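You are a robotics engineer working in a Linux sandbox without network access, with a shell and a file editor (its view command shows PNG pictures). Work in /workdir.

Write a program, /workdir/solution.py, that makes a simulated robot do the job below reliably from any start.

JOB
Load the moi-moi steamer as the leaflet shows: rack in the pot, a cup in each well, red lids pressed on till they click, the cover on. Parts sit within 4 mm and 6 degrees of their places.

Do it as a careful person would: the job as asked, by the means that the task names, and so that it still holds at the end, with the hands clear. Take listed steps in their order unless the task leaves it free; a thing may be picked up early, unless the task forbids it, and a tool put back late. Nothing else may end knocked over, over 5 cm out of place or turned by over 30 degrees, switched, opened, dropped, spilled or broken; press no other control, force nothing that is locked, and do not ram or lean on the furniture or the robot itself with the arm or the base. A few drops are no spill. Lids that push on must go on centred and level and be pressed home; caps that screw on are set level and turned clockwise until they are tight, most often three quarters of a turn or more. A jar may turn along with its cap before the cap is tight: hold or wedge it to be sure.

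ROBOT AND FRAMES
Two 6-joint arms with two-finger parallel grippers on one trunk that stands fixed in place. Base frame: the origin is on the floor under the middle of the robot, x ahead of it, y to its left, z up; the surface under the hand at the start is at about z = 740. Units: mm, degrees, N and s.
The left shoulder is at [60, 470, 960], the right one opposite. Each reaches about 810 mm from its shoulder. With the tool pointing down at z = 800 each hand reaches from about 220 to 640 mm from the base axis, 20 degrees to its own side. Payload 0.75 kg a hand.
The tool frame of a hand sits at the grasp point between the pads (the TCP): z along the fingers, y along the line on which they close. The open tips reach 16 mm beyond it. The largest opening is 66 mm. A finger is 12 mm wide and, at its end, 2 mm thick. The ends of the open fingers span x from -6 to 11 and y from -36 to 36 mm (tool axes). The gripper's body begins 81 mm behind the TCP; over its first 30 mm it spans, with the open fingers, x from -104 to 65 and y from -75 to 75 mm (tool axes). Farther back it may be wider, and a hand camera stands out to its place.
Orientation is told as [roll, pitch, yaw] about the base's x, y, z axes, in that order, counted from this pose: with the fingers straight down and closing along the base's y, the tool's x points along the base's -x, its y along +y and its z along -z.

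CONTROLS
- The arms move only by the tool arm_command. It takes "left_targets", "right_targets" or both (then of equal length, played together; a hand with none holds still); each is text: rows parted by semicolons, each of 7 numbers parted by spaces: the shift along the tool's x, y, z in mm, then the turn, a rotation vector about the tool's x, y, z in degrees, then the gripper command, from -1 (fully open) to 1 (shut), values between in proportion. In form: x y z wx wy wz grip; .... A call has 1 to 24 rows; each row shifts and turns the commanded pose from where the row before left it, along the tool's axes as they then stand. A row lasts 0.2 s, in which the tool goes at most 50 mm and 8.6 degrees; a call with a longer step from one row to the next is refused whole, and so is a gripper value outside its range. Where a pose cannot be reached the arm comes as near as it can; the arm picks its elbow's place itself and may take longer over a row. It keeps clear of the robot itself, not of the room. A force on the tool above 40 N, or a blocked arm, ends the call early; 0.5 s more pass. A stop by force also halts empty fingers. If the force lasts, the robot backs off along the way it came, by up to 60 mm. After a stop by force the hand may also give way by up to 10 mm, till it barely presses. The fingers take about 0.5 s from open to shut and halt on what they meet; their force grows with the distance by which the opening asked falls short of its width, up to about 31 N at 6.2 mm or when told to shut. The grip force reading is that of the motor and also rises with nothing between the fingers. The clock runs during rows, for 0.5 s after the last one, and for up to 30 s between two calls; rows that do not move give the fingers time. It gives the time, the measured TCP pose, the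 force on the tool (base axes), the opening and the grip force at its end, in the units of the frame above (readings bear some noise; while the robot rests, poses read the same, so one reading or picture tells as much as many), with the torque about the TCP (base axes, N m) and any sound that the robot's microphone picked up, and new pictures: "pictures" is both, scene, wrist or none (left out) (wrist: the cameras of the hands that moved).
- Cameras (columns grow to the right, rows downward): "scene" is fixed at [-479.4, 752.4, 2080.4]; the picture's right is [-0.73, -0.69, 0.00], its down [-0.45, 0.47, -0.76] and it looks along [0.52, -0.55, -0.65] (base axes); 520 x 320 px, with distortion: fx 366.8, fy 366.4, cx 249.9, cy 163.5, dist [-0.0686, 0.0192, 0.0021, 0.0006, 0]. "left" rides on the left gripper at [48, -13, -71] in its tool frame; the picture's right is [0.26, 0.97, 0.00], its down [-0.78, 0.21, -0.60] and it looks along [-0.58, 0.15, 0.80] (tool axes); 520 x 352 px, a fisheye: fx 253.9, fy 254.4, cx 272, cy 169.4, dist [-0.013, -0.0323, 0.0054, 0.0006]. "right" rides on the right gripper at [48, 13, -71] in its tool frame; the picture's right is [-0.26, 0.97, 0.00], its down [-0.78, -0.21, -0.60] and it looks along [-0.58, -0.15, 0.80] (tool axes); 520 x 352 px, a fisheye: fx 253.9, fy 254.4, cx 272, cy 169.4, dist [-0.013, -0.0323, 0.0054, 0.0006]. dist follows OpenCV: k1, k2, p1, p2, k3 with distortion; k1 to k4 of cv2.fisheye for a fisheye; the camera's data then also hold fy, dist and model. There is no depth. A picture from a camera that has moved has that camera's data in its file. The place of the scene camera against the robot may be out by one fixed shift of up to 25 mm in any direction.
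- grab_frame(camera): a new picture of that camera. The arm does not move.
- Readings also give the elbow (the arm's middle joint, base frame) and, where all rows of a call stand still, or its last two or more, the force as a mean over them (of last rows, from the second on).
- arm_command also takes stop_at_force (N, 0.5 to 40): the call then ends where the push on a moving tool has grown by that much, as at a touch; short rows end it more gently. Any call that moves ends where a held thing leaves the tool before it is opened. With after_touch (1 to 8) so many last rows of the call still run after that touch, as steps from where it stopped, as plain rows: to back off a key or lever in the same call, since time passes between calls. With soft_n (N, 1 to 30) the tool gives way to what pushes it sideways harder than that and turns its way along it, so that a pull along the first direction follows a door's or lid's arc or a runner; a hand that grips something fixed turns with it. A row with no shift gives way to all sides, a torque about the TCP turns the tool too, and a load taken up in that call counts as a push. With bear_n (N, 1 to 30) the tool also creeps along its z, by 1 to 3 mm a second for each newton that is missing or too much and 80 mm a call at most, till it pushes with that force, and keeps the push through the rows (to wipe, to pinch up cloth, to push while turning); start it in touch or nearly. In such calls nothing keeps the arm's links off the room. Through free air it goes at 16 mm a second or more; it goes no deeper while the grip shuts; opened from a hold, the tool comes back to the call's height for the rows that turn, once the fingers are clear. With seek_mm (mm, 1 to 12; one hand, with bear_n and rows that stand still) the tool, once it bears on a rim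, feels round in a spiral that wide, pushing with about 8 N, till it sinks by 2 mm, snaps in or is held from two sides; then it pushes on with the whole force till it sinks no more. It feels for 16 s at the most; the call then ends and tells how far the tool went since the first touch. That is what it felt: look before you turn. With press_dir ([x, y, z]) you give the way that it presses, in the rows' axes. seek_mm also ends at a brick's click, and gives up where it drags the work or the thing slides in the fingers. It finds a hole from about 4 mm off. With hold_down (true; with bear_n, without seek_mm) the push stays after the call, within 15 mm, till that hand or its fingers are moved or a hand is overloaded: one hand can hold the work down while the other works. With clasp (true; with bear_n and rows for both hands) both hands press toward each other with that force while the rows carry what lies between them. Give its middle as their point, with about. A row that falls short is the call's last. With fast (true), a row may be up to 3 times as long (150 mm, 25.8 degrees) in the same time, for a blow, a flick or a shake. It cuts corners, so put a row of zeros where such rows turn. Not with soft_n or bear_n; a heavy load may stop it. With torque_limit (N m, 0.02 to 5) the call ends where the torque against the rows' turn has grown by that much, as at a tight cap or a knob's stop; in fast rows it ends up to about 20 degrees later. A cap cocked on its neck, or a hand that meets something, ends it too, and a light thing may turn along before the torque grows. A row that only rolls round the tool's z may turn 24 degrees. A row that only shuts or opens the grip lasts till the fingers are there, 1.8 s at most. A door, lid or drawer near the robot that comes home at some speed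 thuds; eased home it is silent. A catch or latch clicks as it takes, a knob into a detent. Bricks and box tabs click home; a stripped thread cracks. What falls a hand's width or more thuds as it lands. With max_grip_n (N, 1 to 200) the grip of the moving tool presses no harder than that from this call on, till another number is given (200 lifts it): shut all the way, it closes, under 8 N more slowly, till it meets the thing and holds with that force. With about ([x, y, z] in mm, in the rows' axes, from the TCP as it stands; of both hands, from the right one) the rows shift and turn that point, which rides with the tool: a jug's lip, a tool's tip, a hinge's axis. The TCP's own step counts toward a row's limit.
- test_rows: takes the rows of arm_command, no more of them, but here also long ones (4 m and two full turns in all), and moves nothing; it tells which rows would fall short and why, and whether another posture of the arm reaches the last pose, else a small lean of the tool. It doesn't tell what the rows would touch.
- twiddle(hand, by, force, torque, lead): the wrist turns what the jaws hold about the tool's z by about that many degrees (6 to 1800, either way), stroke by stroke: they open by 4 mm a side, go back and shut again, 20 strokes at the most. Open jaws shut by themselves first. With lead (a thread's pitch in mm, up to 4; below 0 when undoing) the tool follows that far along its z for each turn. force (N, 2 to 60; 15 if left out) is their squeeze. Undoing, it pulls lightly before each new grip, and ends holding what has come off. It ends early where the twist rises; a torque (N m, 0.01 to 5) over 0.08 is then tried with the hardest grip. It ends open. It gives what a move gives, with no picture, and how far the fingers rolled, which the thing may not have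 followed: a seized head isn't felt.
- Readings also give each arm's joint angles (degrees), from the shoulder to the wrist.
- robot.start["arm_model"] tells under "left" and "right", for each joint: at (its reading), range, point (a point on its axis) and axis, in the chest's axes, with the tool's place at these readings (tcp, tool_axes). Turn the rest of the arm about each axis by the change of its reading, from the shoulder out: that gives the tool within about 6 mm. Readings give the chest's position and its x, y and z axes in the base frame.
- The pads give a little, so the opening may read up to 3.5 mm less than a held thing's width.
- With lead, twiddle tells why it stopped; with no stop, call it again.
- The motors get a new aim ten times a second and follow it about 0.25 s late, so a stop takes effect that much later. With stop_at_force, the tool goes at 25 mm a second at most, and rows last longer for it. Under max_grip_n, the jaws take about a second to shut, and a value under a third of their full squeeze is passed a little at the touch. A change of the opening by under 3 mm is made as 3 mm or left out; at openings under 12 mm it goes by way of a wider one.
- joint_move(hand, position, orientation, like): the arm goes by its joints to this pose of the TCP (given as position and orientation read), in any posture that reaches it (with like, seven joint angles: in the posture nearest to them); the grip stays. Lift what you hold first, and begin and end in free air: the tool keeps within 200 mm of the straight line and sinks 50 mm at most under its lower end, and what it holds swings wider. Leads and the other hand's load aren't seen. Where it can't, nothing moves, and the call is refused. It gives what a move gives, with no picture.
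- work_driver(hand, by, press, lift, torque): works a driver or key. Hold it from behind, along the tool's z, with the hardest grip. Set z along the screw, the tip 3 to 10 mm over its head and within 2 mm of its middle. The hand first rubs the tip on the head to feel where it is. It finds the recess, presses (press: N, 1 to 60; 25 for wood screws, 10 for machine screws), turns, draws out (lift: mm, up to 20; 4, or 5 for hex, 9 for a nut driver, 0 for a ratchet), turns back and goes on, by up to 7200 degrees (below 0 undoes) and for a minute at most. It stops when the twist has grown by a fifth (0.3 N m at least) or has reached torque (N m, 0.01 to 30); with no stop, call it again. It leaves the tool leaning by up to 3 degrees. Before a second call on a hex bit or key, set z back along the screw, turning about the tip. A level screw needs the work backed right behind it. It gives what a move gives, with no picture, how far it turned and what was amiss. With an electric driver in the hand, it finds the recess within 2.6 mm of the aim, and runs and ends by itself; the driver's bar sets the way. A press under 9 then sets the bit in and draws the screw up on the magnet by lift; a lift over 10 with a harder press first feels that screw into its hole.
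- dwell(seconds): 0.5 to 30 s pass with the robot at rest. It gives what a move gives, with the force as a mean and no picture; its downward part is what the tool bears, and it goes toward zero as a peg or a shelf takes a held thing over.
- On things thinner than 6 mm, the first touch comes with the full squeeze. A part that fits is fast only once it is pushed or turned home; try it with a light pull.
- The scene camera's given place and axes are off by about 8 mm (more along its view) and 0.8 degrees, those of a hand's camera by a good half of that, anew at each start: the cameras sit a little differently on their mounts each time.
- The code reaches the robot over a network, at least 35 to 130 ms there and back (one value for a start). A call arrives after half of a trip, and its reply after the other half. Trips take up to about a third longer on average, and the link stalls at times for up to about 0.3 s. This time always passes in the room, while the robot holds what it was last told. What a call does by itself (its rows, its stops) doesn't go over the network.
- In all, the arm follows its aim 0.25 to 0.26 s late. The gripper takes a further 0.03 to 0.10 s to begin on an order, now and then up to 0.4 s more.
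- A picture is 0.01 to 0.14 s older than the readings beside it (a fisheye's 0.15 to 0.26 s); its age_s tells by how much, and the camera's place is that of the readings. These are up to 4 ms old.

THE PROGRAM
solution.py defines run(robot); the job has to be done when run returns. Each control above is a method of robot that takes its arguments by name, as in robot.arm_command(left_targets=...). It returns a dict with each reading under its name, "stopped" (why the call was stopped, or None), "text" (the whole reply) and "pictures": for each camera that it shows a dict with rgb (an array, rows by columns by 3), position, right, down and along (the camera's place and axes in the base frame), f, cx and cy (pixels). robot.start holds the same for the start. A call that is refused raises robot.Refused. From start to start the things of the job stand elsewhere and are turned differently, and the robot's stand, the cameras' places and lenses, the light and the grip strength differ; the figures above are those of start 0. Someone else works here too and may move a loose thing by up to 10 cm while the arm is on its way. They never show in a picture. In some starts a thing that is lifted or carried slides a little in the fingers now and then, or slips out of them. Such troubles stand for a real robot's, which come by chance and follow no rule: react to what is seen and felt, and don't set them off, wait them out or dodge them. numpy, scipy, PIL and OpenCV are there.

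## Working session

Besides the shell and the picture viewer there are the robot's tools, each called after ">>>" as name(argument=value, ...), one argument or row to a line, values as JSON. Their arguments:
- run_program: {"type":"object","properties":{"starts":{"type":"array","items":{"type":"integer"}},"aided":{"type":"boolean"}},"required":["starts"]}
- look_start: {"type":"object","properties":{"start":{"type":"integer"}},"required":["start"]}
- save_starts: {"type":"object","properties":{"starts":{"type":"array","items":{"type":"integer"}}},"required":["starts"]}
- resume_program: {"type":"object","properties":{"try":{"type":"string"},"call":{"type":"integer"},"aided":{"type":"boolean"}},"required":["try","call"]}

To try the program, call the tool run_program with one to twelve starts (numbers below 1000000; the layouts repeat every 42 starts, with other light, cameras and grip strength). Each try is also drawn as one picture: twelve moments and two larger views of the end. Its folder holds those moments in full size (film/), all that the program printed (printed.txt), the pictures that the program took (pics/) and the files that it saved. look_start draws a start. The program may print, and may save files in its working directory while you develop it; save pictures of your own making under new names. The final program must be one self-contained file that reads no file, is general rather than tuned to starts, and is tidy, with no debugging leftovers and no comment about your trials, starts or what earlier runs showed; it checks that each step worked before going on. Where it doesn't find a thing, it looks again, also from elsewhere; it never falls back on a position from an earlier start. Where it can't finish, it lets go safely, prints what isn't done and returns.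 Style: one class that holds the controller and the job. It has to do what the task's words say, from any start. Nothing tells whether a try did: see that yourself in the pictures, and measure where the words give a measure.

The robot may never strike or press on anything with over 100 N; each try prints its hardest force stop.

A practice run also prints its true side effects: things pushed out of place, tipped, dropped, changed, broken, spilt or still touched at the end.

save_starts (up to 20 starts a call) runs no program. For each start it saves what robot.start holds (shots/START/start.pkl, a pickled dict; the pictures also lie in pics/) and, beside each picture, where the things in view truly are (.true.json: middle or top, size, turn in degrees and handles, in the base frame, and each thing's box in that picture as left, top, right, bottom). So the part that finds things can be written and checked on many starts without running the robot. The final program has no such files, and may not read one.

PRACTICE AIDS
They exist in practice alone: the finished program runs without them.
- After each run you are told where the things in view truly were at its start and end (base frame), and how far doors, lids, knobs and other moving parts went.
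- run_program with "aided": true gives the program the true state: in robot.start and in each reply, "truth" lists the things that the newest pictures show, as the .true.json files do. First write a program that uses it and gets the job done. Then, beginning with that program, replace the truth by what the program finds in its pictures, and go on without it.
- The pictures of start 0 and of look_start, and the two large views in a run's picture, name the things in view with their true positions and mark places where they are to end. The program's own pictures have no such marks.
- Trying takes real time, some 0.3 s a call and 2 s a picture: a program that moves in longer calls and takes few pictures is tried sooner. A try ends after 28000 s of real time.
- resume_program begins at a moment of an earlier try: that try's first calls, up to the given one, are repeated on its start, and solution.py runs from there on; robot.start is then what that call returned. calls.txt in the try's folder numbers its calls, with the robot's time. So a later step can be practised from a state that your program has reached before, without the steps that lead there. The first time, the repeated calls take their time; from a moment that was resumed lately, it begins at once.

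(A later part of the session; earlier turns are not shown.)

View /workdir/view/a.png

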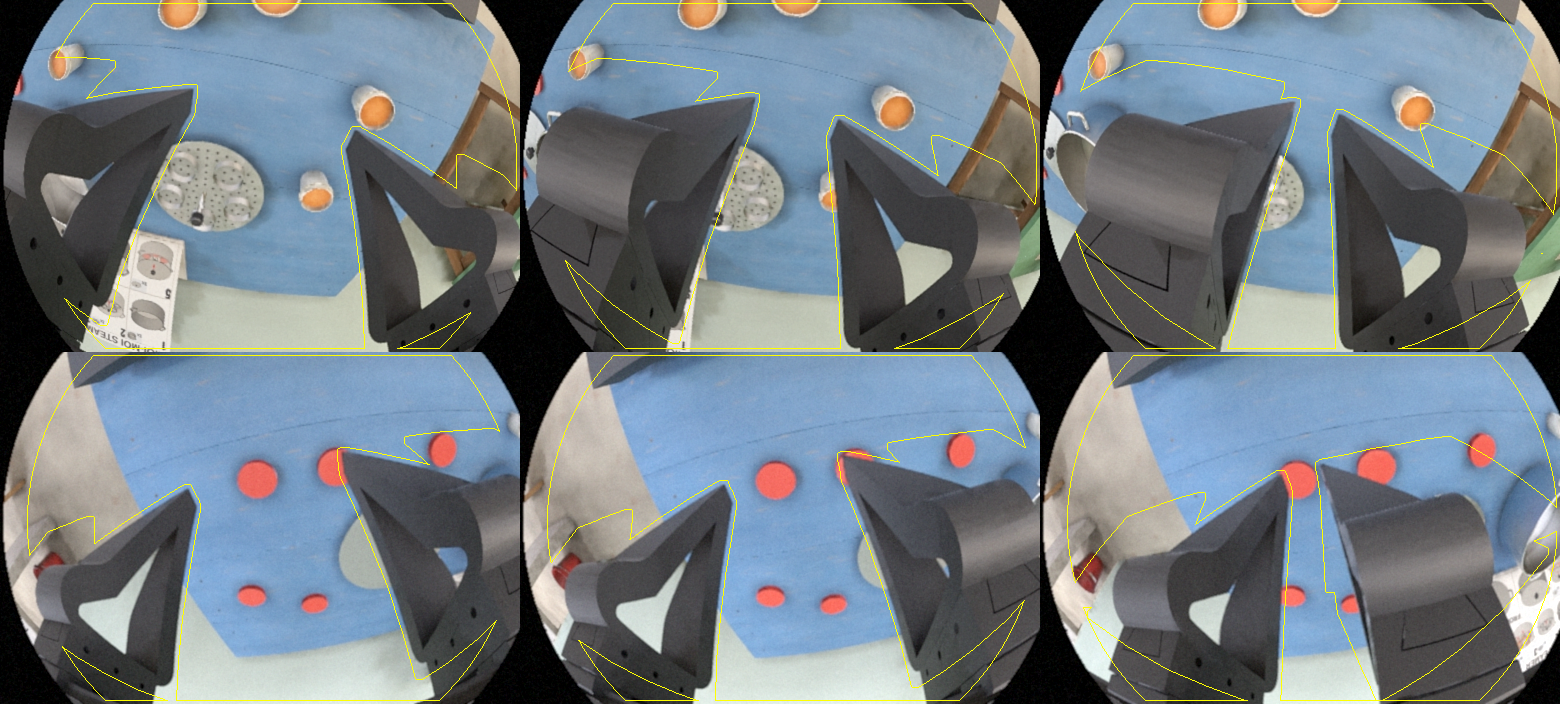

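```bash
cd /workdir; ls; ls src tools runs; cat src/a_head.py; cat src/b_kin.py
```

```text
cal26.pkl
mounts.pkl
pics
runs
shots
solution.py
src
start0
tools
view
runs:
003_start0
004_start0
005_start2
005_start6
005_start7
006_start2
007_start26
008_start26

src:
a_head.py
b_kin.py
c_vis.py

tools:
base.py
base2.py
dev.py
fing.py
fitmodel.py
fr.py
geo1.py
kin.py
mont.py
pnp.py
t1.py
vis.py
"""Load the moi-moi steamer: rack into the pot, a cup into each well, lids pressed on, cover on.

Units are mm, degrees and N. Every part is round, so the hand cameras find it by fitting its
outline. The same fits calibrate the arms, whose readings are a few degrees off. The pot is
first drawn to where both hands reach into it.
"""
from types import SimpleNamespace as Record

import cv2
import numpy as np
from scipy import ndimage
from scipy.spatial import cKDTree
from scipy.spatial.transform import Rotation

HANDS = ("left", "right")
SIDE = {"left": 1.0, "right": -1.0}
JOINTS = [0, 1, 3, 4, 5, 6]
UP = np.array([0.0, 0.0, 1.0])
TOOL_DOWN = np.diag([-1.0, 1.0, -1.0])
TABLE_Z = 740.0

# A part's origin is the middle of its main circle, `level` above its foot. `circles` are
# (radius, height from the origin) and make up the outline that the camera sees.
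PARTS = {
    "lid": Record(count=5, level=12.0, radius=28.0, circles=[(28.0, 0.0), (28.0, -12.0)]),
    "cup": Record(count=5, level=50.0, radius=27.0, circles=[(24.0, 0.0), (23.5, -10.0)]),
    "rack": Record(count=1, level=18.0, radius=102.0, circles=[(102.0, 0.0)]),
    "cover": Record(count=1, level=10.0, radius=115.0, circles=[(115.0, 0.0)]),
    "pot": Record(count=1, level=100.0, radius=112.0, circles=[(112.0, 0.0)]),
}
HOLE_RINGS = [(20.0, 8), (32.0, 12), (46.0, 18), (60.0, 24), (74.0, 30), (88.0, 36)]
HOLES = np.array([[r * np.cos(2 * np.pi * k / n), r * np.sin(2 * np.pi * k / n), 0.0]
                  for r, n in HOLE_RINGS for k in range(n)])

# Corners of the blocks that a finger fills, from its inner face, in the tool's axes.
FINGER_BLOCKS = [
    np.array([[8, 0, 16], [8, 1.5, 16], [-2, 0, 16], [23, 5, -60], [23, 36, -60], [-30, 8, -60]], float),
    np.array([[30, 5, -34], [30, 30, -34], [30, 5, -62], [30, 36, -62], [10, 28, -30]], float),
]

# Spread of each arm's unknowns: joint offsets, sag under gravity, camera shift, camera turn.
ARM_SPREAD = np.array([1.2, 0.8, 1.0, 3.0, 3.0, 3.0] + [0.001, 0.7, 0.7, 1.0, 1.0, 0.001]
                      + [0.5] * 3 + [0.2] * 3)


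def turn(axis, degrees):
    """Rotation about the x (0), y (1) or z (2) axis."""
    c, s = np.cos(np.radians(degrees)), np.sin(np.radians(degrees))
    i, j = (axis + 1) % 3, (axis + 2) % 3
    m = np.eye(3)
    m[i, i], m[i, j], m[j, i], m[j, j] = c, -s, s, c
    return m


def spin(vector):
    """Rotation matrix of a rotation vector in degrees."""
    return cv2.Rodrigues(np.radians(np.asarray(vector, float)))[0]


def angle_of(matrix):
    """Rotation vector, in degrees, of a rotation matrix."""
    return Rotation.from_matrix(matrix).as_rotvec(degrees=True)


def wrap(degrees, period=360.0):
    return (degrees + period / 2) % period - period / 2


def bearing(vector):
    return np.degrees(np.arctan2(vector[1], vector[0]))


def radial(degrees):
    """Level unit vectors at these bearings."""
    a = np.radians(degrees)
    return np.stack([np.cos(a), np.sin(a), np.zeros_like(a)], -1)


def apart(a, b):
    """Level distance."""
    return float(np.hypot(a[0] - b[0], a[1] - b[1]))


def tilt_of(axes):
    return float(np.degrees(np.arccos(np.clip(axes[2, 2], -1, 1))))


def sample(image, uv):
    return ndimage.map_coordinates(image, [uv[..., 1], uv[..., 0]], order=1, mode="constant")


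class Steamer:
    """Controller and job."""

    # ------------------------------------------------------------------ kinematics

    def make_arm(self, hand):
        model = self.reply["arm_model"][hand]
        points = np.array(model["point"], float)
        upper, fore = points[3] - points[1], points[5] - points[3]
        arm = Record(
            hand=hand, side=SIDE[hand], shoulder=points[1] + self.reply["chest position"],
            upper=np.linalg.norm(upper), fore=np.linalg.norm(fore),
            tool=np.linalg.norm(model["tcp"] - points[5]),
            crook=model["at"][3] - np.degrees(np.arccos(
                upper @ fore / np.linalg.norm(upper) / np.linalg.norm(fore))),
            limits=np.array(model["range"], float)[JOINTS],
            mount=np.zeros(6), errors=np.zeros(len(ARM_SPREAD)))
        return arm

    @staticmethod
    def chain(arm, q):
        """Tool pose at joint angles q, with each joint's axis and a point on it."""
        base = turn(2, -arm.side * q[0])
        elbow = arm.shoulder + arm.upper * (base @ turn(1, q[1] + arm.crook))[:, 2]
        fore = base @ turn(1, q[1] + q[2])
        wrist = elbow + arm.fore * fore[:, 2]
        rolled = fore @ turn(2, -arm.side * q[3])
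        axes = rolled @ turn(1, q[4]) @ turn(2, -arm.side * q[5])
        return Record(
            p=wrist + arm.tool * axes[:, 2], R=axes,
            points=np.array([arm.shoulder, arm.shoulder, elbow, wrist, wrist, wrist]),
            axes=np.array([-arm.side * UP, base[:, 1], base[:, 1], -arm.side * fore[:, 2],
                           rolled[:, 1], -arm.side * axes[:, 2]]))

    @staticmethod
    def jacobian(links, point):
        """Shift of a point on the tool (mm) and turn of the tool (degrees) per joint degree."""
        return np.vstack([np.radians(np.cross(links.axes, point - links.points)).T, links.axes.T])

    @staticmethod
    def inverse(arm, p, R):
        """Joint angles for a tool pose, or None where the arm is too short."""
        w = p - arm.tool * R[:, 2] - arm.shoulder
        c = (w @ w - arm.upper ** 2 - arm.fore ** 2) / (2 * arm.upper * arm.fore)
        if abs(c) > 1:
            return None
        bend = np.arccos(c)
        rise = np.degrees(np.arctan2(np.hypot(w[0], w[1]), w[2])
                          - np.arctan2(arm.fore * np.sin(bend), arm.upper + arm.fore * c))
        m = (turn(2, bearing(w)) @ turn(1, rise + np.degrees(bend))).T @ R
        return np.array([-arm.side * bearing(w), rise - arm.crook, np.degrees(bend) + arm.crook,
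                         -arm.side * bearing(m[:, 2]), tilt_of(m),
                         -arm.side * bearing([-m[2, 0], m[2, 1]])])

    def read_joints(self, arm):
        """Joint readings, made finer with the reading of the tool's pose."""
        q = np.array(self.reply[arm.hand + "_joint angles"], float)[JOINTS]
        R = Rotation.from_euler("xyz", self.reply[arm.hand + "_orientation"],
                                degrees=True).as_matrix() @ TOOL_DOWN
        links = self.chain(arm, q)
        gap = np.r_[self.reply[arm.hand + "_position"] - links.p, angle_of(R @ links.R.T)]
        weights = np.array([0.4, 0.4, 0.4, 1.0, 1.0, 1.0])
        J = self.jacobian(links, links.p) * weights[:, None]
        return q + np.linalg.solve(J.T @ J + np.eye(6), J.T @ (gap * weights))

    def gravity(self, arm, q):
        """Gravity's torque on each joint, as a share of its largest."""
        links = self.chain(arm, q)
        levers = np.cross(links.points[3] + 90 * links.R[:, 2] - links.points, -UP)
        return (levers * links.axes).sum(1) / [600, 600, 300, 90, 90, 90]

    def true_joints(self, arm, q):
        return q + arm.errors[:6] + arm.errors[6:12] * self.gravity(arm, q)

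    def camera_pose(self, arm, q):
        """Calibrated tool pose, camera place and camera axes at the joint readings q."""
        links = self.chain(arm, self.true_joints(arm, q))
        place, axes = self.camera_mount(arm, arm.mount + arm.errors[12:])
        return links, links.p + links.R @ place, links.R @ axes

    @staticmethod
    def camera_mount(arm, error):
        axes = turn(2, -90 - 14.84 * arm.side) @ turn(0, 36.62) @ turn(2, 180)
        return np.array([48.0, -12.8 * arm.side, -70.5]) + error[:3], spin(error[3:]) @ axes
```

```bash
cd /workdir; cat src/c_vis.py
```

```text
    # ------------------------------------------------------------------ pictures

    @staticmethod
    def project(view, points):
        """Pixels of points given in the camera's axes."""
        r = np.hypot(points[..., 0], points[..., 1]) + 1e-9
        t = np.minimum(np.arctan2(r, points[..., 2]), 1.4)
        d = t * np.polyval(view.lens, t * t)
        return points[..., :2] * (d / r)[..., None] * view.focal + view.centre

    def pixels(self, view, points):
        return self.project(view, (points - view.eye) @ view.axes)

    @staticmethod
    def on_level(view, uv, z):
        """Where the rays through these pixels meet the height z."""
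        x = (uv - view.centre) / view.focal
        d = np.hypot(x[..., 0], x[..., 1]) + 1e-9
        t = d
        for _ in range(10):
            t = d / np.polyval(view.lens, t * t)
        rays = np.concatenate([x * (np.sin(t) / d)[..., None], np.cos(t)[..., None]], -1) @ view.axes.T
        return view.eye + rays * ((z - view.eye[2]) / np.minimum(rays[..., 2], -1e-3))[..., None]

    def make_view(self, arm, picture):
        """A hand camera's picture with its pose and its colour classes."""
        rgb = np.asarray(picture["rgb"], np.float32)
        view = Record(arm=arm, q=self.read_joints(arm), width=self.reply[arm.hand + "_grip_width"],
                      rgb=rgb, grey=rgb.mean(2), warmth=rgb[..., 0] - rgb[..., 2], specks=None,
                      focal=np.array([picture["f"], picture["fy"]]),
                      centre=np.array([picture["cx"], picture["cy"]]),
                      lens=np.r_[np.asarray(picture["dist"])[3::-1], 1.0])
        view.tool, view.eye, view.axes = self.camera_pose(arm, view.q)
        r, g, b = cv2.split(cv2.GaussianBlur(rgb, (0, 0), 0.8))
        cool = (b - r) / (b + r + 20)
        table = cool > 0.12
        view.cool = float(np.median(cool[table])) if table.mean() > 0.02 else 0.3
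        hue = (g - b) / np.maximum(r - b, 1)
        view.colour = {"table": cool > 0.5 * view.cool,
                       "lid": (cool < -0.25) & (hue < 0.24),
                       "cup": (cool < -0.27) & (hue >= 0.24) & (hue < 0.8) & (r > 70)}
        view.clear = self.clear_of_fingers(view)
        return view

    def clear_of_fingers(self, view):
        """Mask of the pixels that show neither the fingers nor the dark round the lens."""
        rows, cols = view.grey.shape
        u, v = np.meshgrid(np.arange(cols), np.arange(rows))
        mask = (np.hypot(*(np.stack([u, v], -1) - view.centre).transpose(2, 0, 1) / view.focal[0]) < 0.98)
        mask = mask.astype(np.uint8)
        place, axes = self.camera_mount(view.arm, view.arm.mount)
        for side in (-1, 1):
            for corners in FINGER_BLOCKS:
                points = (corners + [0, view.width / 2, 0]) * [1, side, 1]
                for i, a in enumerate(points):
                    for j, b in enumerate(points[:i]):
                        edge = np.linspace(a, b, 6)
                        for c in points[:j]:
                            face = self.project(view, (np.vstack([edge, np.linspace(b, c, 6), np.linspace(c, a, 6)]) - place) @ axes)
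                            cv2.fillPoly(mask, [np.round(face).astype(np.int32)], 0)
        return cv2.erode(mask, np.ones((7, 7), np.uint8), borderValue=0)

    @staticmethod
    def find_edges(image, uv, normals, reach):
        """Along each normal, the offset and the size of the steepest fall in the image."""
        steps = np.arange(-reach - 2, reach + 2.01, 0.5)
        along = normals[:, ::-1] * [-1, 1]
        line = uv[:, None] + steps[None, :, None] * normals[:, None]
        profile = sum(sample(image, line + k * along[:, None]) for k in (-1, 0, 1)) / 3
        fall = -2 * ndimage.gaussian_filter1d(profile, 1.6, axis=1, order=1, mode="nearest")[:, 3:-3]
        i = np.clip(fall.argmax(1), 1, fall.shape[1] - 2)
        a, b, c = (fall[np.arange(len(uv)), i + k] for k in (-1, 0, 1))
        shift = 0.25 * (a - c) / np.minimum(a - 2 * b + c, -1e-9)
        return steps[3:-3][i] + np.clip(shift, -0.5, 0.5), b * ((b >= a) & (b >= c))

    def calibrate_mount(self, view):
        """Find how the camera sits on the hand from the outline of the open fingers."""
        points, tangents = [], []
        for side in (-1, 1):
            near, far = np.array([8.0, 1.44, 16.2]), np.array([-1.85, -0.12, 16.0])
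            back, inner = np.array([0.197, 0.442, -1.0]), np.array([-0.369, 0.104, -1.0])
            tip = np.array([near[0], far[1], far[2]])
            for start, way, steps, sense in ((near, back, np.linspace(3, 28, 12), -1),
                                             (tip, far - tip, np.linspace(0.2, 0.8, 6), 1),
                                             (far, inner, np.linspace(3, 45, 14), 1)):
                points += [(start + s * way + [0, view.width / 2, 0]) * [1, side, 1] for s in steps]
                tangents += [side * sense * way / np.linalg.norm(way) * [1, side, 1]] * len(steps)
        points, tangents = np.array(points), np.array(tangents)

        def seen(error, at=points):
            place, axes = self.camera_mount(view.arm, error)
            return self.project(view, (at - place) @ axes)

        def normals(error):
            d = seen(error, points + 0.1 * tangents) - seen(error)
            return d[:, ::-1] * [1, -1] / np.linalg.norm(d, axis=1)[:, None]

        light = view.rgb[..., 2] / np.median(view.rgb[..., 2][view.clear > 0])
        soft, inward = cv2.GaussianBlur(light, (0, 0), 1.5), normals(np.zeros(6))
        grid = np.mgrid[-14:15, -14:15, -14:15:2].reshape(3, -1).T
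        uv = seen(np.zeros(6), points - grid[:, None])
        score = np.clip(sample(soft, uv - 3 * inward) - sample(soft, uv + 3 * inward), -0.5, 0.5)
        error = np.r_[grid[score.mean(1).argmax()], np.zeros(3)]
        spread = np.array([4.0, 4.0, 4.0, 0.25, 0.25, 0.25])
        for reach in (6, 4, 2, 2):
            uv, n = seen(error), normals(error)
            offset, size = self.find_edges(light, uv, n, reach)
            J = np.array([((seen(error + 1e-3 * e) - uv) * n).sum(1) / 1e-3 for e in np.eye(6)]).T
            w = (size > 0.05) / (1 + (offset * 4 / reach) ** 2) / 0.5 ** 2
            error = error + np.linalg.solve(J.T @ (w[:, None] * J) + np.diag(spread ** -2),
                                            J.T @ (w * offset) - error / spread ** 2)
        if np.mean((size > 0.05) & (np.abs(offset) < 0.7)) < 0.7:
            return False
        view.arm.mount = error
        return True

    # ------------------------------------------------------------------ fitting parts

    @staticmethod
    def outline(kind, eye, count=72):
        """Points and outward directions of a part's outline as seen from `eye` (part's axes).

        A cup shows as its batter, bounded by the rim; the other parts by their silhouettes.
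        """
        radii, heights = np.array(PARTS[kind].circles).T
        out = radial(np.arange(count) * 360.0 / count)
        scale = eye[2] / np.maximum(eye[2] - heights, 1.0)
        centres = np.outer(1 - scale, eye * [1, 1, 0])
        support = out @ centres.T + radii * scale
        i = support.argmin(1) if kind == "cup" else support.argmax(1)
        keep = np.ones(count, bool)
        if kind == "cup":
            flat = centres[i] + out * (radii * scale)[i, None]
            keep = np.linalg.norm(flat - centres[1 - i], axis=1) < (radii * scale)[1 - i] - 0.4
            keep |= np.linalg.norm(centres[1]) < 1.5
        return (out * radii[i, None] + np.outer(heights[i], UP))[keep], out[keep]

    def match_outline(self, view, kind, p, R, reach):
        """Pair a part's outline with edges: part points, edge pixels, normals, share in view."""
        points, out = self.outline(kind, (view.eye - p) @ R)
        uv = self.pixels(view, p + points @ R.T)
        d = self.pixels(view, p + (points + 0.1 * np.cross(UP, out)) @ R.T) - uv
        normals = d[:, ::-1] * [-1, 1] / (np.linalg.norm(d, axis=1)[:, None] + 1e-12)
        offset, size = self.find_edges(view.warmth, uv, normals, reach)
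        edge = uv + offset[:, None] * normals
        inner, outer = edge - 3 * normals, edge + 3 * normals
        shown = (sample(view.clear, inner) > 0) & (sample(view.clear, outer) > 0)

        def coloured(name, at):
            return sample(view.colour[name].view(np.uint8), at) > 0

        if kind in ("lid", "cup"):
            good = coloured(kind, inner) & ~coloured("lid", outer) & (size > 6)
        else:
            good = coloured("table", outer) & ~coloured("table", edge - 2 * normals) & (size > 3)
        good &= shown
        return points[good], edge[good], normals[good], len(points)

    @staticmethod
    def find_specks(view):
        """Middles of small dark spots: the rack's holes are among them."""
        if view.specks is None:
            shade = np.log(view.grey + 10)
            soft = cv2.GaussianBlur(shade, (0, 0), 1.5)
            dip = cv2.GaussianBlur(shade, (0, 0), 3.0) - soft
            xx, yy, xy = (cv2.Sobel(soft, -1, i, j) for i, j in ((2, 0), (0, 2), (1, 1)))
            y, x = np.nonzero((dip == cv2.dilate(dip, np.ones((5, 5)))) & (dip > 0.04)
                              & (xx * yy - xy * xy > 0.15 * (xx + yy) ** 2)
                              & (view.clear > 0) & ~view.colour["table"])
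            shifts = [(a - b) / (2 * np.minimum(a - 2 * dip[y, x] + b, -1e-9))
                      for a, b in ((dip[y, x - 1], dip[y, x + 1]), (dip[y - 1, x], dip[y + 1, x]))]
            view.specks = np.vstack([np.stack([x + shifts[0], y + shifts[1]], 1), [[-99.0, -99.0]]])
        return view.specks

    def match_holes(self, view, p, R, reach):
        """Pair the rack's holes with dark specks, as two measurements for each."""
        specks = self.find_specks(view)
        gap, j = cKDTree(specks).query(self.pixels(view, p + HOLES @ R.T))
        good = gap < reach
        return (np.repeat(HOLES[good], 2, 0), np.repeat(specks[j[good]], 2, 0),
                np.tile(np.eye(2), (good.sum(), 1)), 2 * len(HOLES))

    def fit(self, view, kind, p0, R0, spread, reaches, holes=False):
        """Refine a part's pose on a picture. `spread` is the doubt about p0, R0 in its own axes.

        The result's `share` tells how much of the part matched; `terms` and `gaps` hold what
        the picture alone says about the pose.
        """
        p, R = p0.copy(), R0.copy()
        prior = 1 / np.r_[spread, 0.2]
        swell = 0.0
        for reach in reaches:
            points, found, normals, total = (self.match_holes(view, p, R, reach) if holes
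                                             else self.match_outline(view, kind, p, R, reach))
            if len(points) < 8:
                return None
            for _ in range(3):
                world = p + points @ R.T
                uv = self.pixels(view, world)
                gap = ((uv - found) * normals).sum(1) + swell
                pull = np.stack([((self.pixels(view, world + 0.01 * e) - uv) * normals).sum(1) / 0.01
                                 for e in R.T], 1)
                J = np.c_[pull, np.radians(np.cross(points, pull)), np.full(len(gap), float(not holes))]
                w = 1 / (1 + (gap / max(0.5, reach / 4)) ** 2) ** 2 / 0.6 ** 2
                off = np.r_[(p - p0) @ R, angle_of(R0.T @ R), swell]
                normal, slope = J.T @ (w[:, None] * J), J.T @ (w * gap)
                step = -np.linalg.solve(normal + np.diag(prior ** 2), slope + off * prior ** 2)
                p, R, swell = p + R @ step[:3], R @ spin(step[3:6]), swell + step[6]
        near = np.abs(gap) < 1.0
        doubt = np.sqrt(np.diag(np.linalg.inv(normal + np.diag(prior ** 2))))
        slope = slope + normal @ step + np.r_[np.zeros(6), swell * prior[6] ** 2]
        normal = normal + np.diag([0, 0, 0, 0, 0, 1e-3, prior[6] ** 2])
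        spare = normal[:5, 5:] @ np.linalg.inv(normal[5:, 5:])
        values, vectors = np.linalg.eigh(normal[:5, :5] - spare @ normal[5:, :5])
        root = np.sqrt(np.maximum(values, 1e-9))
        return Record(kind=kind, p=p, R=R, share=near.sum() / total, agree=near.mean(), doubt=doubt,
                      raw=(points[near], found[near], normals[near], holes),
                      terms=root[:, None] * vectors.T,
                      gaps=vectors.T @ (slope[:5] - spare @ slope[5:]) / root)

    def spot_small(self, view, kind, z):
        """Rough places of the lids or cups that show, taking their tops to be at height z."""
        mask = cv2.morphologyEx(view.colour[kind].astype(np.uint8) & view.clear, cv2.MORPH_OPEN,
                                np.ones((3, 3), np.uint8))
        places = []
        for contour in cv2.findContours(mask, cv2.RETR_EXTERNAL, cv2.CHAIN_APPROX_NONE)[0]:
            if len(contour) < 20:
                continue
            flat = self.on_level(view, contour[:, 0].astype(float), z - 5)[:, :2]
            middle, radius = cv2.minEnclosingCircle(flat.astype(np.float32))
            if 0.55 < radius / PARTS[kind].circles[0][0] < 1.7 and apart(middle, view.eye) < 2.2 * (view.eye[2] - z) + 60:
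                places.append(np.array([middle[0], middle[1], z]))
        return places

    def spot_large(self, view, kind, z):
        """Rough place of the best circle of this part's size against the table, and its score."""
        cell, cells = 3.0, 200
        grid = np.mgrid[-cells:cells + 1, -cells:cells + 1].transpose(1, 2, 0) * cell + view.eye[:2]
        uv = self.pixels(view, np.dstack([grid, np.full(grid.shape[:2], z)])).astype(np.float32)
        table, other = (cv2.remap((mask & (view.clear > 0)).astype(np.float32), uv, None, cv2.INTER_LINEAR)
                        for mask in (view.colour["table"], ~view.colour["table"]))
        score = np.zeros_like(table)
        for out in radial(np.arange(0.0, 360.0, 7.5))[:, :2]:
            inner, outer = (-np.round(out * (PARTS[kind].radius + d) / cell).astype(int) for d in (-6, 6))
            score += np.roll(other, inner, (0, 1)) * np.roll(table, outer, (0, 1)) / 48
        score = cv2.GaussianBlur(score, (0, 0), 1.0)
        best = np.unravel_index(score.argmax(), score.shape)
        return np.r_[grid[best], z], float(score[best])

    def lock_holes(self, view, p, shift):
        """The rack's pose from its holes, within `shift` of p; its turn is known up to 60 degrees."""
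        specks = self.on_level(view, self.find_specks(view), p[2])[:, :2] - p[:2]
        specks = specks[np.linalg.norm(specks, axis=1) < 95 + shift]
        if len(specks) < 8:
            return None
        trials = []
        for yaw in np.arange(0.0, 60.0, 1.5):
            votes = (specks[:, None] - (HOLES @ turn(2, yaw).T)[None, :, :2]).reshape(-1, 2)
            tally = np.histogram2d(*votes.T, bins=2 * shift, range=[[-shift, shift]] * 2)[0]
            tally = ndimage.gaussian_filter(tally, 1.0, mode="constant")
            best = np.unravel_index(tally.argmax(), tally.shape)
            trials.append((tally[best], yaw, np.r_[np.array(best) - shift + 0.5, 0.0]))
        fits = [self.fit(view, "rack", p + step, turn(2, yaw), [5, 5, 2, 1, 1, 3], (2.5, 2, 1.5, 1.2), True)
                for _, yaw, step in sorted(trials, key=lambda t: -t[0])[:4]]
        return max((f for f in fits if f), key=lambda f: f.share, default=None)
```

```bash
cd /workdir; cat tools/dev.py; cat tools/mont.py; cat tools/base2.py; cat solution.py | head -150
```

```text
import sys,pickle,glob,numpy as np,cv2
sys.path.insert(0,'tools')
src=''.join(open(f).read() for f in sorted(glob.glob('src/[a-z]_*.py')))
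exec(compile(src,'src_all','exec'))
from mont import mont
np.set_printoptions(suppress=True,linewidth=170,precision=2)
def bare(start):
    s=Steamer.__new__(Steamer); s.reply=start; s.arms={h:s.make_arm(h) for h in HANDS}; return s
def start(n): return pickle.load(open(f'shots/{n}/start.pkl','rb'))
def draw(v,fits=(),scale=2,gamma=.8):
    im=(255*(v.rgb/255)**gamma).astype(np.uint8)[...,::-1]; im=cv2.resize(im,None,fx=scale,fy=scale,interpolation=cv2.INTER_CUBIC)
    for c in cv2.findContours(v.clear,cv2.RETR_LIST,cv2.CHAIN_APPROX_NONE)[0]: cv2.polylines(im,[(c*scale).astype(np.int32)],True,(0,255,255),1)
    for f in fits:
        for u in f.raw[1]: cv2.circle(im,tuple(((u+.5)*scale-.5).round().astype(int)),1,(0,255,0),-1)
    return im
import sys, cv2, numpy as np
def mont(files, out, cols=3, scale=1.0, rot=False):
    ims=[]
    for f in files:
        im=cv2.imread(f) if isinstance(f,str) else f
        if rot: im=im[::-1,::-1].copy()
        im=cv2.resize(im,None,fx=scale,fy=scale,interpolation=cv2.INTER_CUBIC)
        if isinstance(f,str): cv2.putText(im,f[-32:],(4,14),0,0.45,(0,255,255),1)
        ims.append(im)
    h=max(i.shape[0] for i in ims); w=max(i.shape[1] for i in ims)
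    rows=(len(ims)+cols-1)//cols
    M=np.zeros((rows*h,cols*w,3),np.uint8)
    for k,im in enumerate(ims):
        M[k//cols*h:k//cols*h+im.shape[0],k%cols*w:k%cols*w+im.shape[1]]=im
    cv2.imwrite(out,M)
if __name__=='__main__':
    mont(sys.argv[4:],sys.argv[1],int(sys.argv[2]),float(sys.argv[3]))
import numpy as np, pickle
from scipy.spatial.transform import Rotation as Rot
R0=np.diag([-1.,1.,-1.])
def rmat(rpy): return Rot.from_euler('xyz',rpy,degrees=True).as_matrix()@R0
def rpy(R): return Rot.from_matrix(R@R0).as_euler('xyz',degrees=True)
def rx(a): c,s=np.cos(a),np.sin(a); return np.array([[1,0,0],[0,c,-s],[0,s,c]])
def ry(a): c,s=np.cos(a),np.sin(a); return np.array([[c,0,s],[0,1,0],[-s,0,c]])
def rz(a): c,s=np.cos(a),np.sin(a); return np.array([[c,-s,0],[s,c,0],[0,0,1]])
ACT=[0,1,3,4,5,6]
LT=199.75
def chain(h,q):
    """q deg (6) -> points, axes, p, R"""
    sg=-1 if h=='left' else 1
    q=np.radians(q); S=np.array([60,-470*sg,960.])
    R1=rz(sg*q[0]); R2=R1@ry(q[1]); E=S+R2@[60,0,300.]
    R3=R2@ry(q[2]); W=E+R3@[0,0,300.]
    R4=R3@rz(sg*q[3]); R5=R4@ry(q[4]); R6=R5@rz(sg*q[5])
    p=W+R6[:,2]*LT
    return np.array([S,S,E,W,W,W]),np.array([[0,0,sg],R1[:,1],R1[:,1],sg*R3[:,2],R4[:,1],sg*R5[:,2]]),p,R6
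def fk(h,q): return chain(h,q)[2:]
def jac(h,q):
    P,A,p,R=chain(h,q); return np.vstack([np.cross(A,p-P).T,A.T])
def ik(h,p,R):
    sg=-1 if h=='left' else 1
    W=np.asarray(p,float)-R[:,2]*LT-[60,-470*sg,960.]
    psi=np.arctan2(W[1],W[0]); r=np.hypot(W[0],W[1]); D=np.hypot(r,W[2]); a=np.hypot(60,300); off=np.arctan2(60,300)
    c=(D*D-a*a-9e4)/(600*a)
    if abs(c)>1: return None
    e=np.arccos(c); q2=np.arctan2(r,W[2])-np.arctan2(300*np.sin(e),a+300*np.cos(e))-off; q3=e+off
    M=(rz(psi)@ry(q2+q3)).T@R
    q5=np.arccos(np.clip(M[2,2],-1,1)); q4=np.arctan2(M[1,2],M[0,2]); q6=np.arctan2(M[2,1],-M[2,0])
    return np.degrees([sg*psi,q2,q3,sg*q4,q5,sg*q6])
class B:
    def __init__(s,robot):
        s.r=robot; s.last=robot.start; s.cmd={}; s.grip={'left':-1,'right':-1}; s.log=[]
        for h in('left','right'): s.cmd[h]=s.pose(h)
    def pose(s,h): return np.array(s.last[h+'_position'],float),rmat(s.last[h+'_orientation'])
    def go(s,h,p,R=None,step=40,grip=None,still=0,pictures=None,**kw):
        if R is None: R=s.cmd[h][1]
        elif np.shape(R)==(3,): R=rmat(R)
        q=ik(h,p,R)
        if q is None or q[2]<20 or q[4]>124 or abs(q[5])>172: print('skip',p,q); return
        p0,Ra=s.cmd[h]; p=np.array(p,float)
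        if grip is not None: s.grip[h]=grip
        rv=Rot.from_matrix(Ra.T@R).as_rotvec()
        n=max(1,int(np.ceil(max(np.linalg.norm(p-p0)/step,np.degrees(np.linalg.norm(rv))/8))))
        rows=[]; Rc=Ra
        for i in range(n):
            d=Rc.T@(p-p0)/n
            rows.append('%.3f %.3f %.3f %.4f %.4f %.4f %.3f'%(*d,*np.degrees(rv/n),s.grip[h]))
            Rc=Rc@Rot.from_rotvec(rv/n).as_matrix()
        rows+=['0 0 0 0 0 0 %.3f'%s.grip[h]]*still
        while rows:
            c,rows=rows[:24],rows[24:]
            k=dict(kw)
            if pictures and not rows: k['pictures']=pictures
            s.last=s.r.arm_command(**{h+'_targets':';'.join(c)},**k)
            if s.last['stopped']: print('STOP',s.last['stopped']); break
        s.cmd[h]=(p,R)
        s.log.append(dict(h=h,cmd=(p,R),qc=q,rep=s.last))
import numpy as np, pickle
from scipy.spatial.transform import Rotation as Rot
R0=np.diag([-1.,1.,-1.])
def rmat(rpy): return Rot.from_euler('xyz',rpy,degrees=True).as_matrix()@R0
def rpy(R): return Rot.from_matrix(R@R0).as_euler('xyz',degrees=True)
def rx(a): c,s=np.cos(a),np.sin(a); return np.array([[1,0,0],[0,c,-s],[0,s,c]])
def ry(a): c,s=np.cos(a),np.sin(a); return np.array([[c,0,s],[0,1,0],[-s,0,c]])
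def rz(a): c,s=np.cos(a),np.sin(a); return np.array([[c,-s,0],[s,c,0],[0,0,1]])
ACT=[0,1,3,4,5,6]
LT=199.75
def chain(h,q):
    """q deg (6) -> points, axes, p, R"""
    sg=-1 if h=='left' else 1
    q=np.radians(q); S=np.array([60,-470*sg,960.])
    R1=rz(sg*q[0]); R2=R1@ry(q[1]); E=S+R2@[60,0,300.]
    R3=R2@ry(q[2]); W=E+R3@[0,0,300.]
    R4=R3@rz(sg*q[3]); R5=R4@ry(q[4]); R6=R5@rz(sg*q[5])
    p=W+R6[:,2]*LT
    return np.array([S,S,E,W,W,W]),np.array([[0,0,sg],R1[:,1],R1[:,1],sg*R3[:,2],R4[:,1],sg*R5[:,2]]),p,R6
def fk(h,q): return chain(h,q)[2:]
def jac(h,q):
    P,A,p,R=chain(h,q); return np.vstack([np.cross(A,p-P).T,A.T])
def ik(h,p,R):
    sg=-1 if h=='left' else 1
    W=np.asarray(p,float)-R[:,2]*LT-[60,-470*sg,960.]
    psi=np.arctan2(W[1],W[0]); r=np.hypot(W[0],W[1]); D=np.hypot(r,W[2]); a=np.hypot(60,300); off=np.arctan2(60,300)
    c=(D*D-a*a-9e4)/(600*a)
    if abs(c)>1: return None
    e=np.arccos(c); q2=np.arctan2(r,W[2])-np.arctan2(300*np.sin(e),a+300*np.cos(e))-off; q3=e+off
    M=(rz(psi)@ry(q2+q3)).T@R
    q5=np.arccos(np.clip(M[2,2],-1,1)); q4=np.arctan2(M[1,2],M[0,2]); q6=np.arctan2(M[2,1],-M[2,0])
    return np.degrees([sg*psi,q2,q3,sg*q4,q5,sg*q6])
class B:
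    def __init__(s,robot):
        s.r=robot; s.last=robot.start; s.cmd={}; s.grip={'left':-1,'right':-1}; s.log=[]
        for h in('left','right'): s.cmd[h]=s.pose(h)
    def pose(s,h): return np.array(s.last[h+'_position'],float),rmat(s.last[h+'_orientation'])
    def go(s,h,p,R=None,step=40,grip=None,still=0,pictures=None,**kw):
        if R is None: R=s.cmd[h][1]
        elif np.shape(R)==(3,): R=rmat(R)
        q=ik(h,p,R)
        if q is None or q[2]<20 or q[4]>124 or abs(q[5])>172: print('skip',p,q); return
        p0,Ra=s.cmd[h]; p=np.array(p,float)
        if grip is not None: s.grip[h]=grip
        rv=Rot.from_matrix(Ra.T@R).as_rotvec()
        n=max(1,int(np.ceil(max(np.linalg.norm(p-p0)/step,np.degrees(np.linalg.norm(rv))/8))))
        rows=[]; Rc=Ra
        for i in range(n):
            d=Rc.T@(p-p0)/n
            rows.append('%.3f %.3f %.3f %.4f %.4f %.4f %.3f'%(*d,*np.degrees(rv/n),s.grip[h]))
            Rc=Rc@Rot.from_rotvec(rv/n).as_matrix()
        rows+=['0 0 0 0 0 0 %.3f'%s.grip[h]]*still
        while rows:
            c,rows=rows[:24],rows[24:]
            k=dict(kw)
            if pictures and not rows: k['pictures']=pictures
            s.last=s.r.arm_command(**{h+'_targets':';'.join(c)},**k)
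            if s.last['stopped']: print('STOP',s.last['stopped']); break
        s.cmd[h]=(p,R)
        s.log.append(dict(h=h,cmd=(p,R),qc=q,rep=s.last))
def run(robot):
    b=B(robot); rng=np.random.default_rng(1)
    def pic(h,p,R): b.go(h,p,R,still=2,pictures='wrist',step=30)
    b.go('right',[300,-400,1000],[0,0,0])
    h='left'; c=np.array([589,280,750.])
    for yaw,pt,d in[(0,0,190),(60,0,180),(0,-25,200),(-70,0,170),(-40,-20,170),(0,-10,130)]:
        R=rmat([0,pt,yaw]); ax=R@np.array([-.33,0,.94]); p=c-ax*(d+40)-R@[48,-13,-71]; p[2]=max(p[2],870)
        pic(h,p,R)
    b.go(h,[460,270,900],[0,-35,0]); pic(h,[460,270,800],[0,-38,0]); pic(h,[465,270,780],[0,-38,0]); b.go(h,[460,270,920],[0,-35,0])
    b.go(h,[700,459,900],[0,-38,0]); pic(h,[740,459,850],[0,-38,0]); pic(h,[725,459,800],[0,-38,0]); pic(h,[725,459,778],[0,-38,0])
    b.go(h,[600,459,900],[0,-20,0]); pic(h,[475,447,860],[0,0,0]); pic(h,[475,447,825],[0,0,0]); pic(h,[475,447,830],[0,-10,50]); pic(h,[475,447,850],[0,10,0])
    b.go(h,[450,100,950],[0,-20,-20]); pic(h,[450,60,870],[0,-30,-20]); pic(h,[520,60,980],[0,-10,-20]); pic(h,[590,60,920],[0,-25,-30])
    b.go(h,[400,300,1000],[0,0,0])
    h='right'
    pic(h,[400,-300,950],[0,0,0]); pic(h,[400,-300,900],[0,0,60]); pic(h,[400,-300,900],[0,0,-60]); pic(h,[419,-472,810],[0,0,0]); pic(h,[419,-472,780],[0,0,0])
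    b.go(h,[560,-460,850],[0,-38,0]); pic(h,[575,-460,778],[0,-38,0]); b.go(h,[560,-460,880],[0,-38,0])
    b.go(h,[545,-290,880],[0,-38,40]); pic(h,[545,-290,785],[0,-38,40]); pic(h,[600,-245,800],[0,-38,40]); pic(h,[620,-230,900],[0,-20,40]); pic(h,[540,-230,950],[0,-10,10])
    b.go(h,[300,-240,900],[0,0,0],grip=1); b.go(h,[300,-240,790],[0,0,0])
    for z in range(775,735,-5):
        b.go(h,[300,-240,z],step=5,still=1); print(z,b.last['right_position'],b.last['right_ft_force'])
    q0=ik(h,*b.pose(h)); J=jac(h,q0); K=np.array([80,80,80,20,20,20.])
    for f in(5,10,15,20,25,30,20,10,0):
        qc=q0+np.degrees(J[:3].T@[0,0,-f]/1000/K); b.go(h,*fk(h,qc),step=6,still=2)
        r=b.last; q=ik(h,*b.pose(h)); print(f,r['right_position'],r['right_orientation'],r['right_ft_force'],r['right_moment'],(qc-q).round(2),(J[:3].T@r['right_ft_force']/1000).round(2),r['stopped'])
    b.go(h,[300,-240,850],[0,0,0]); print(b.last['right_position'],b.last['right_orientation'])
    pickle.dump(b.log,open('log.pkl','wb'))
```

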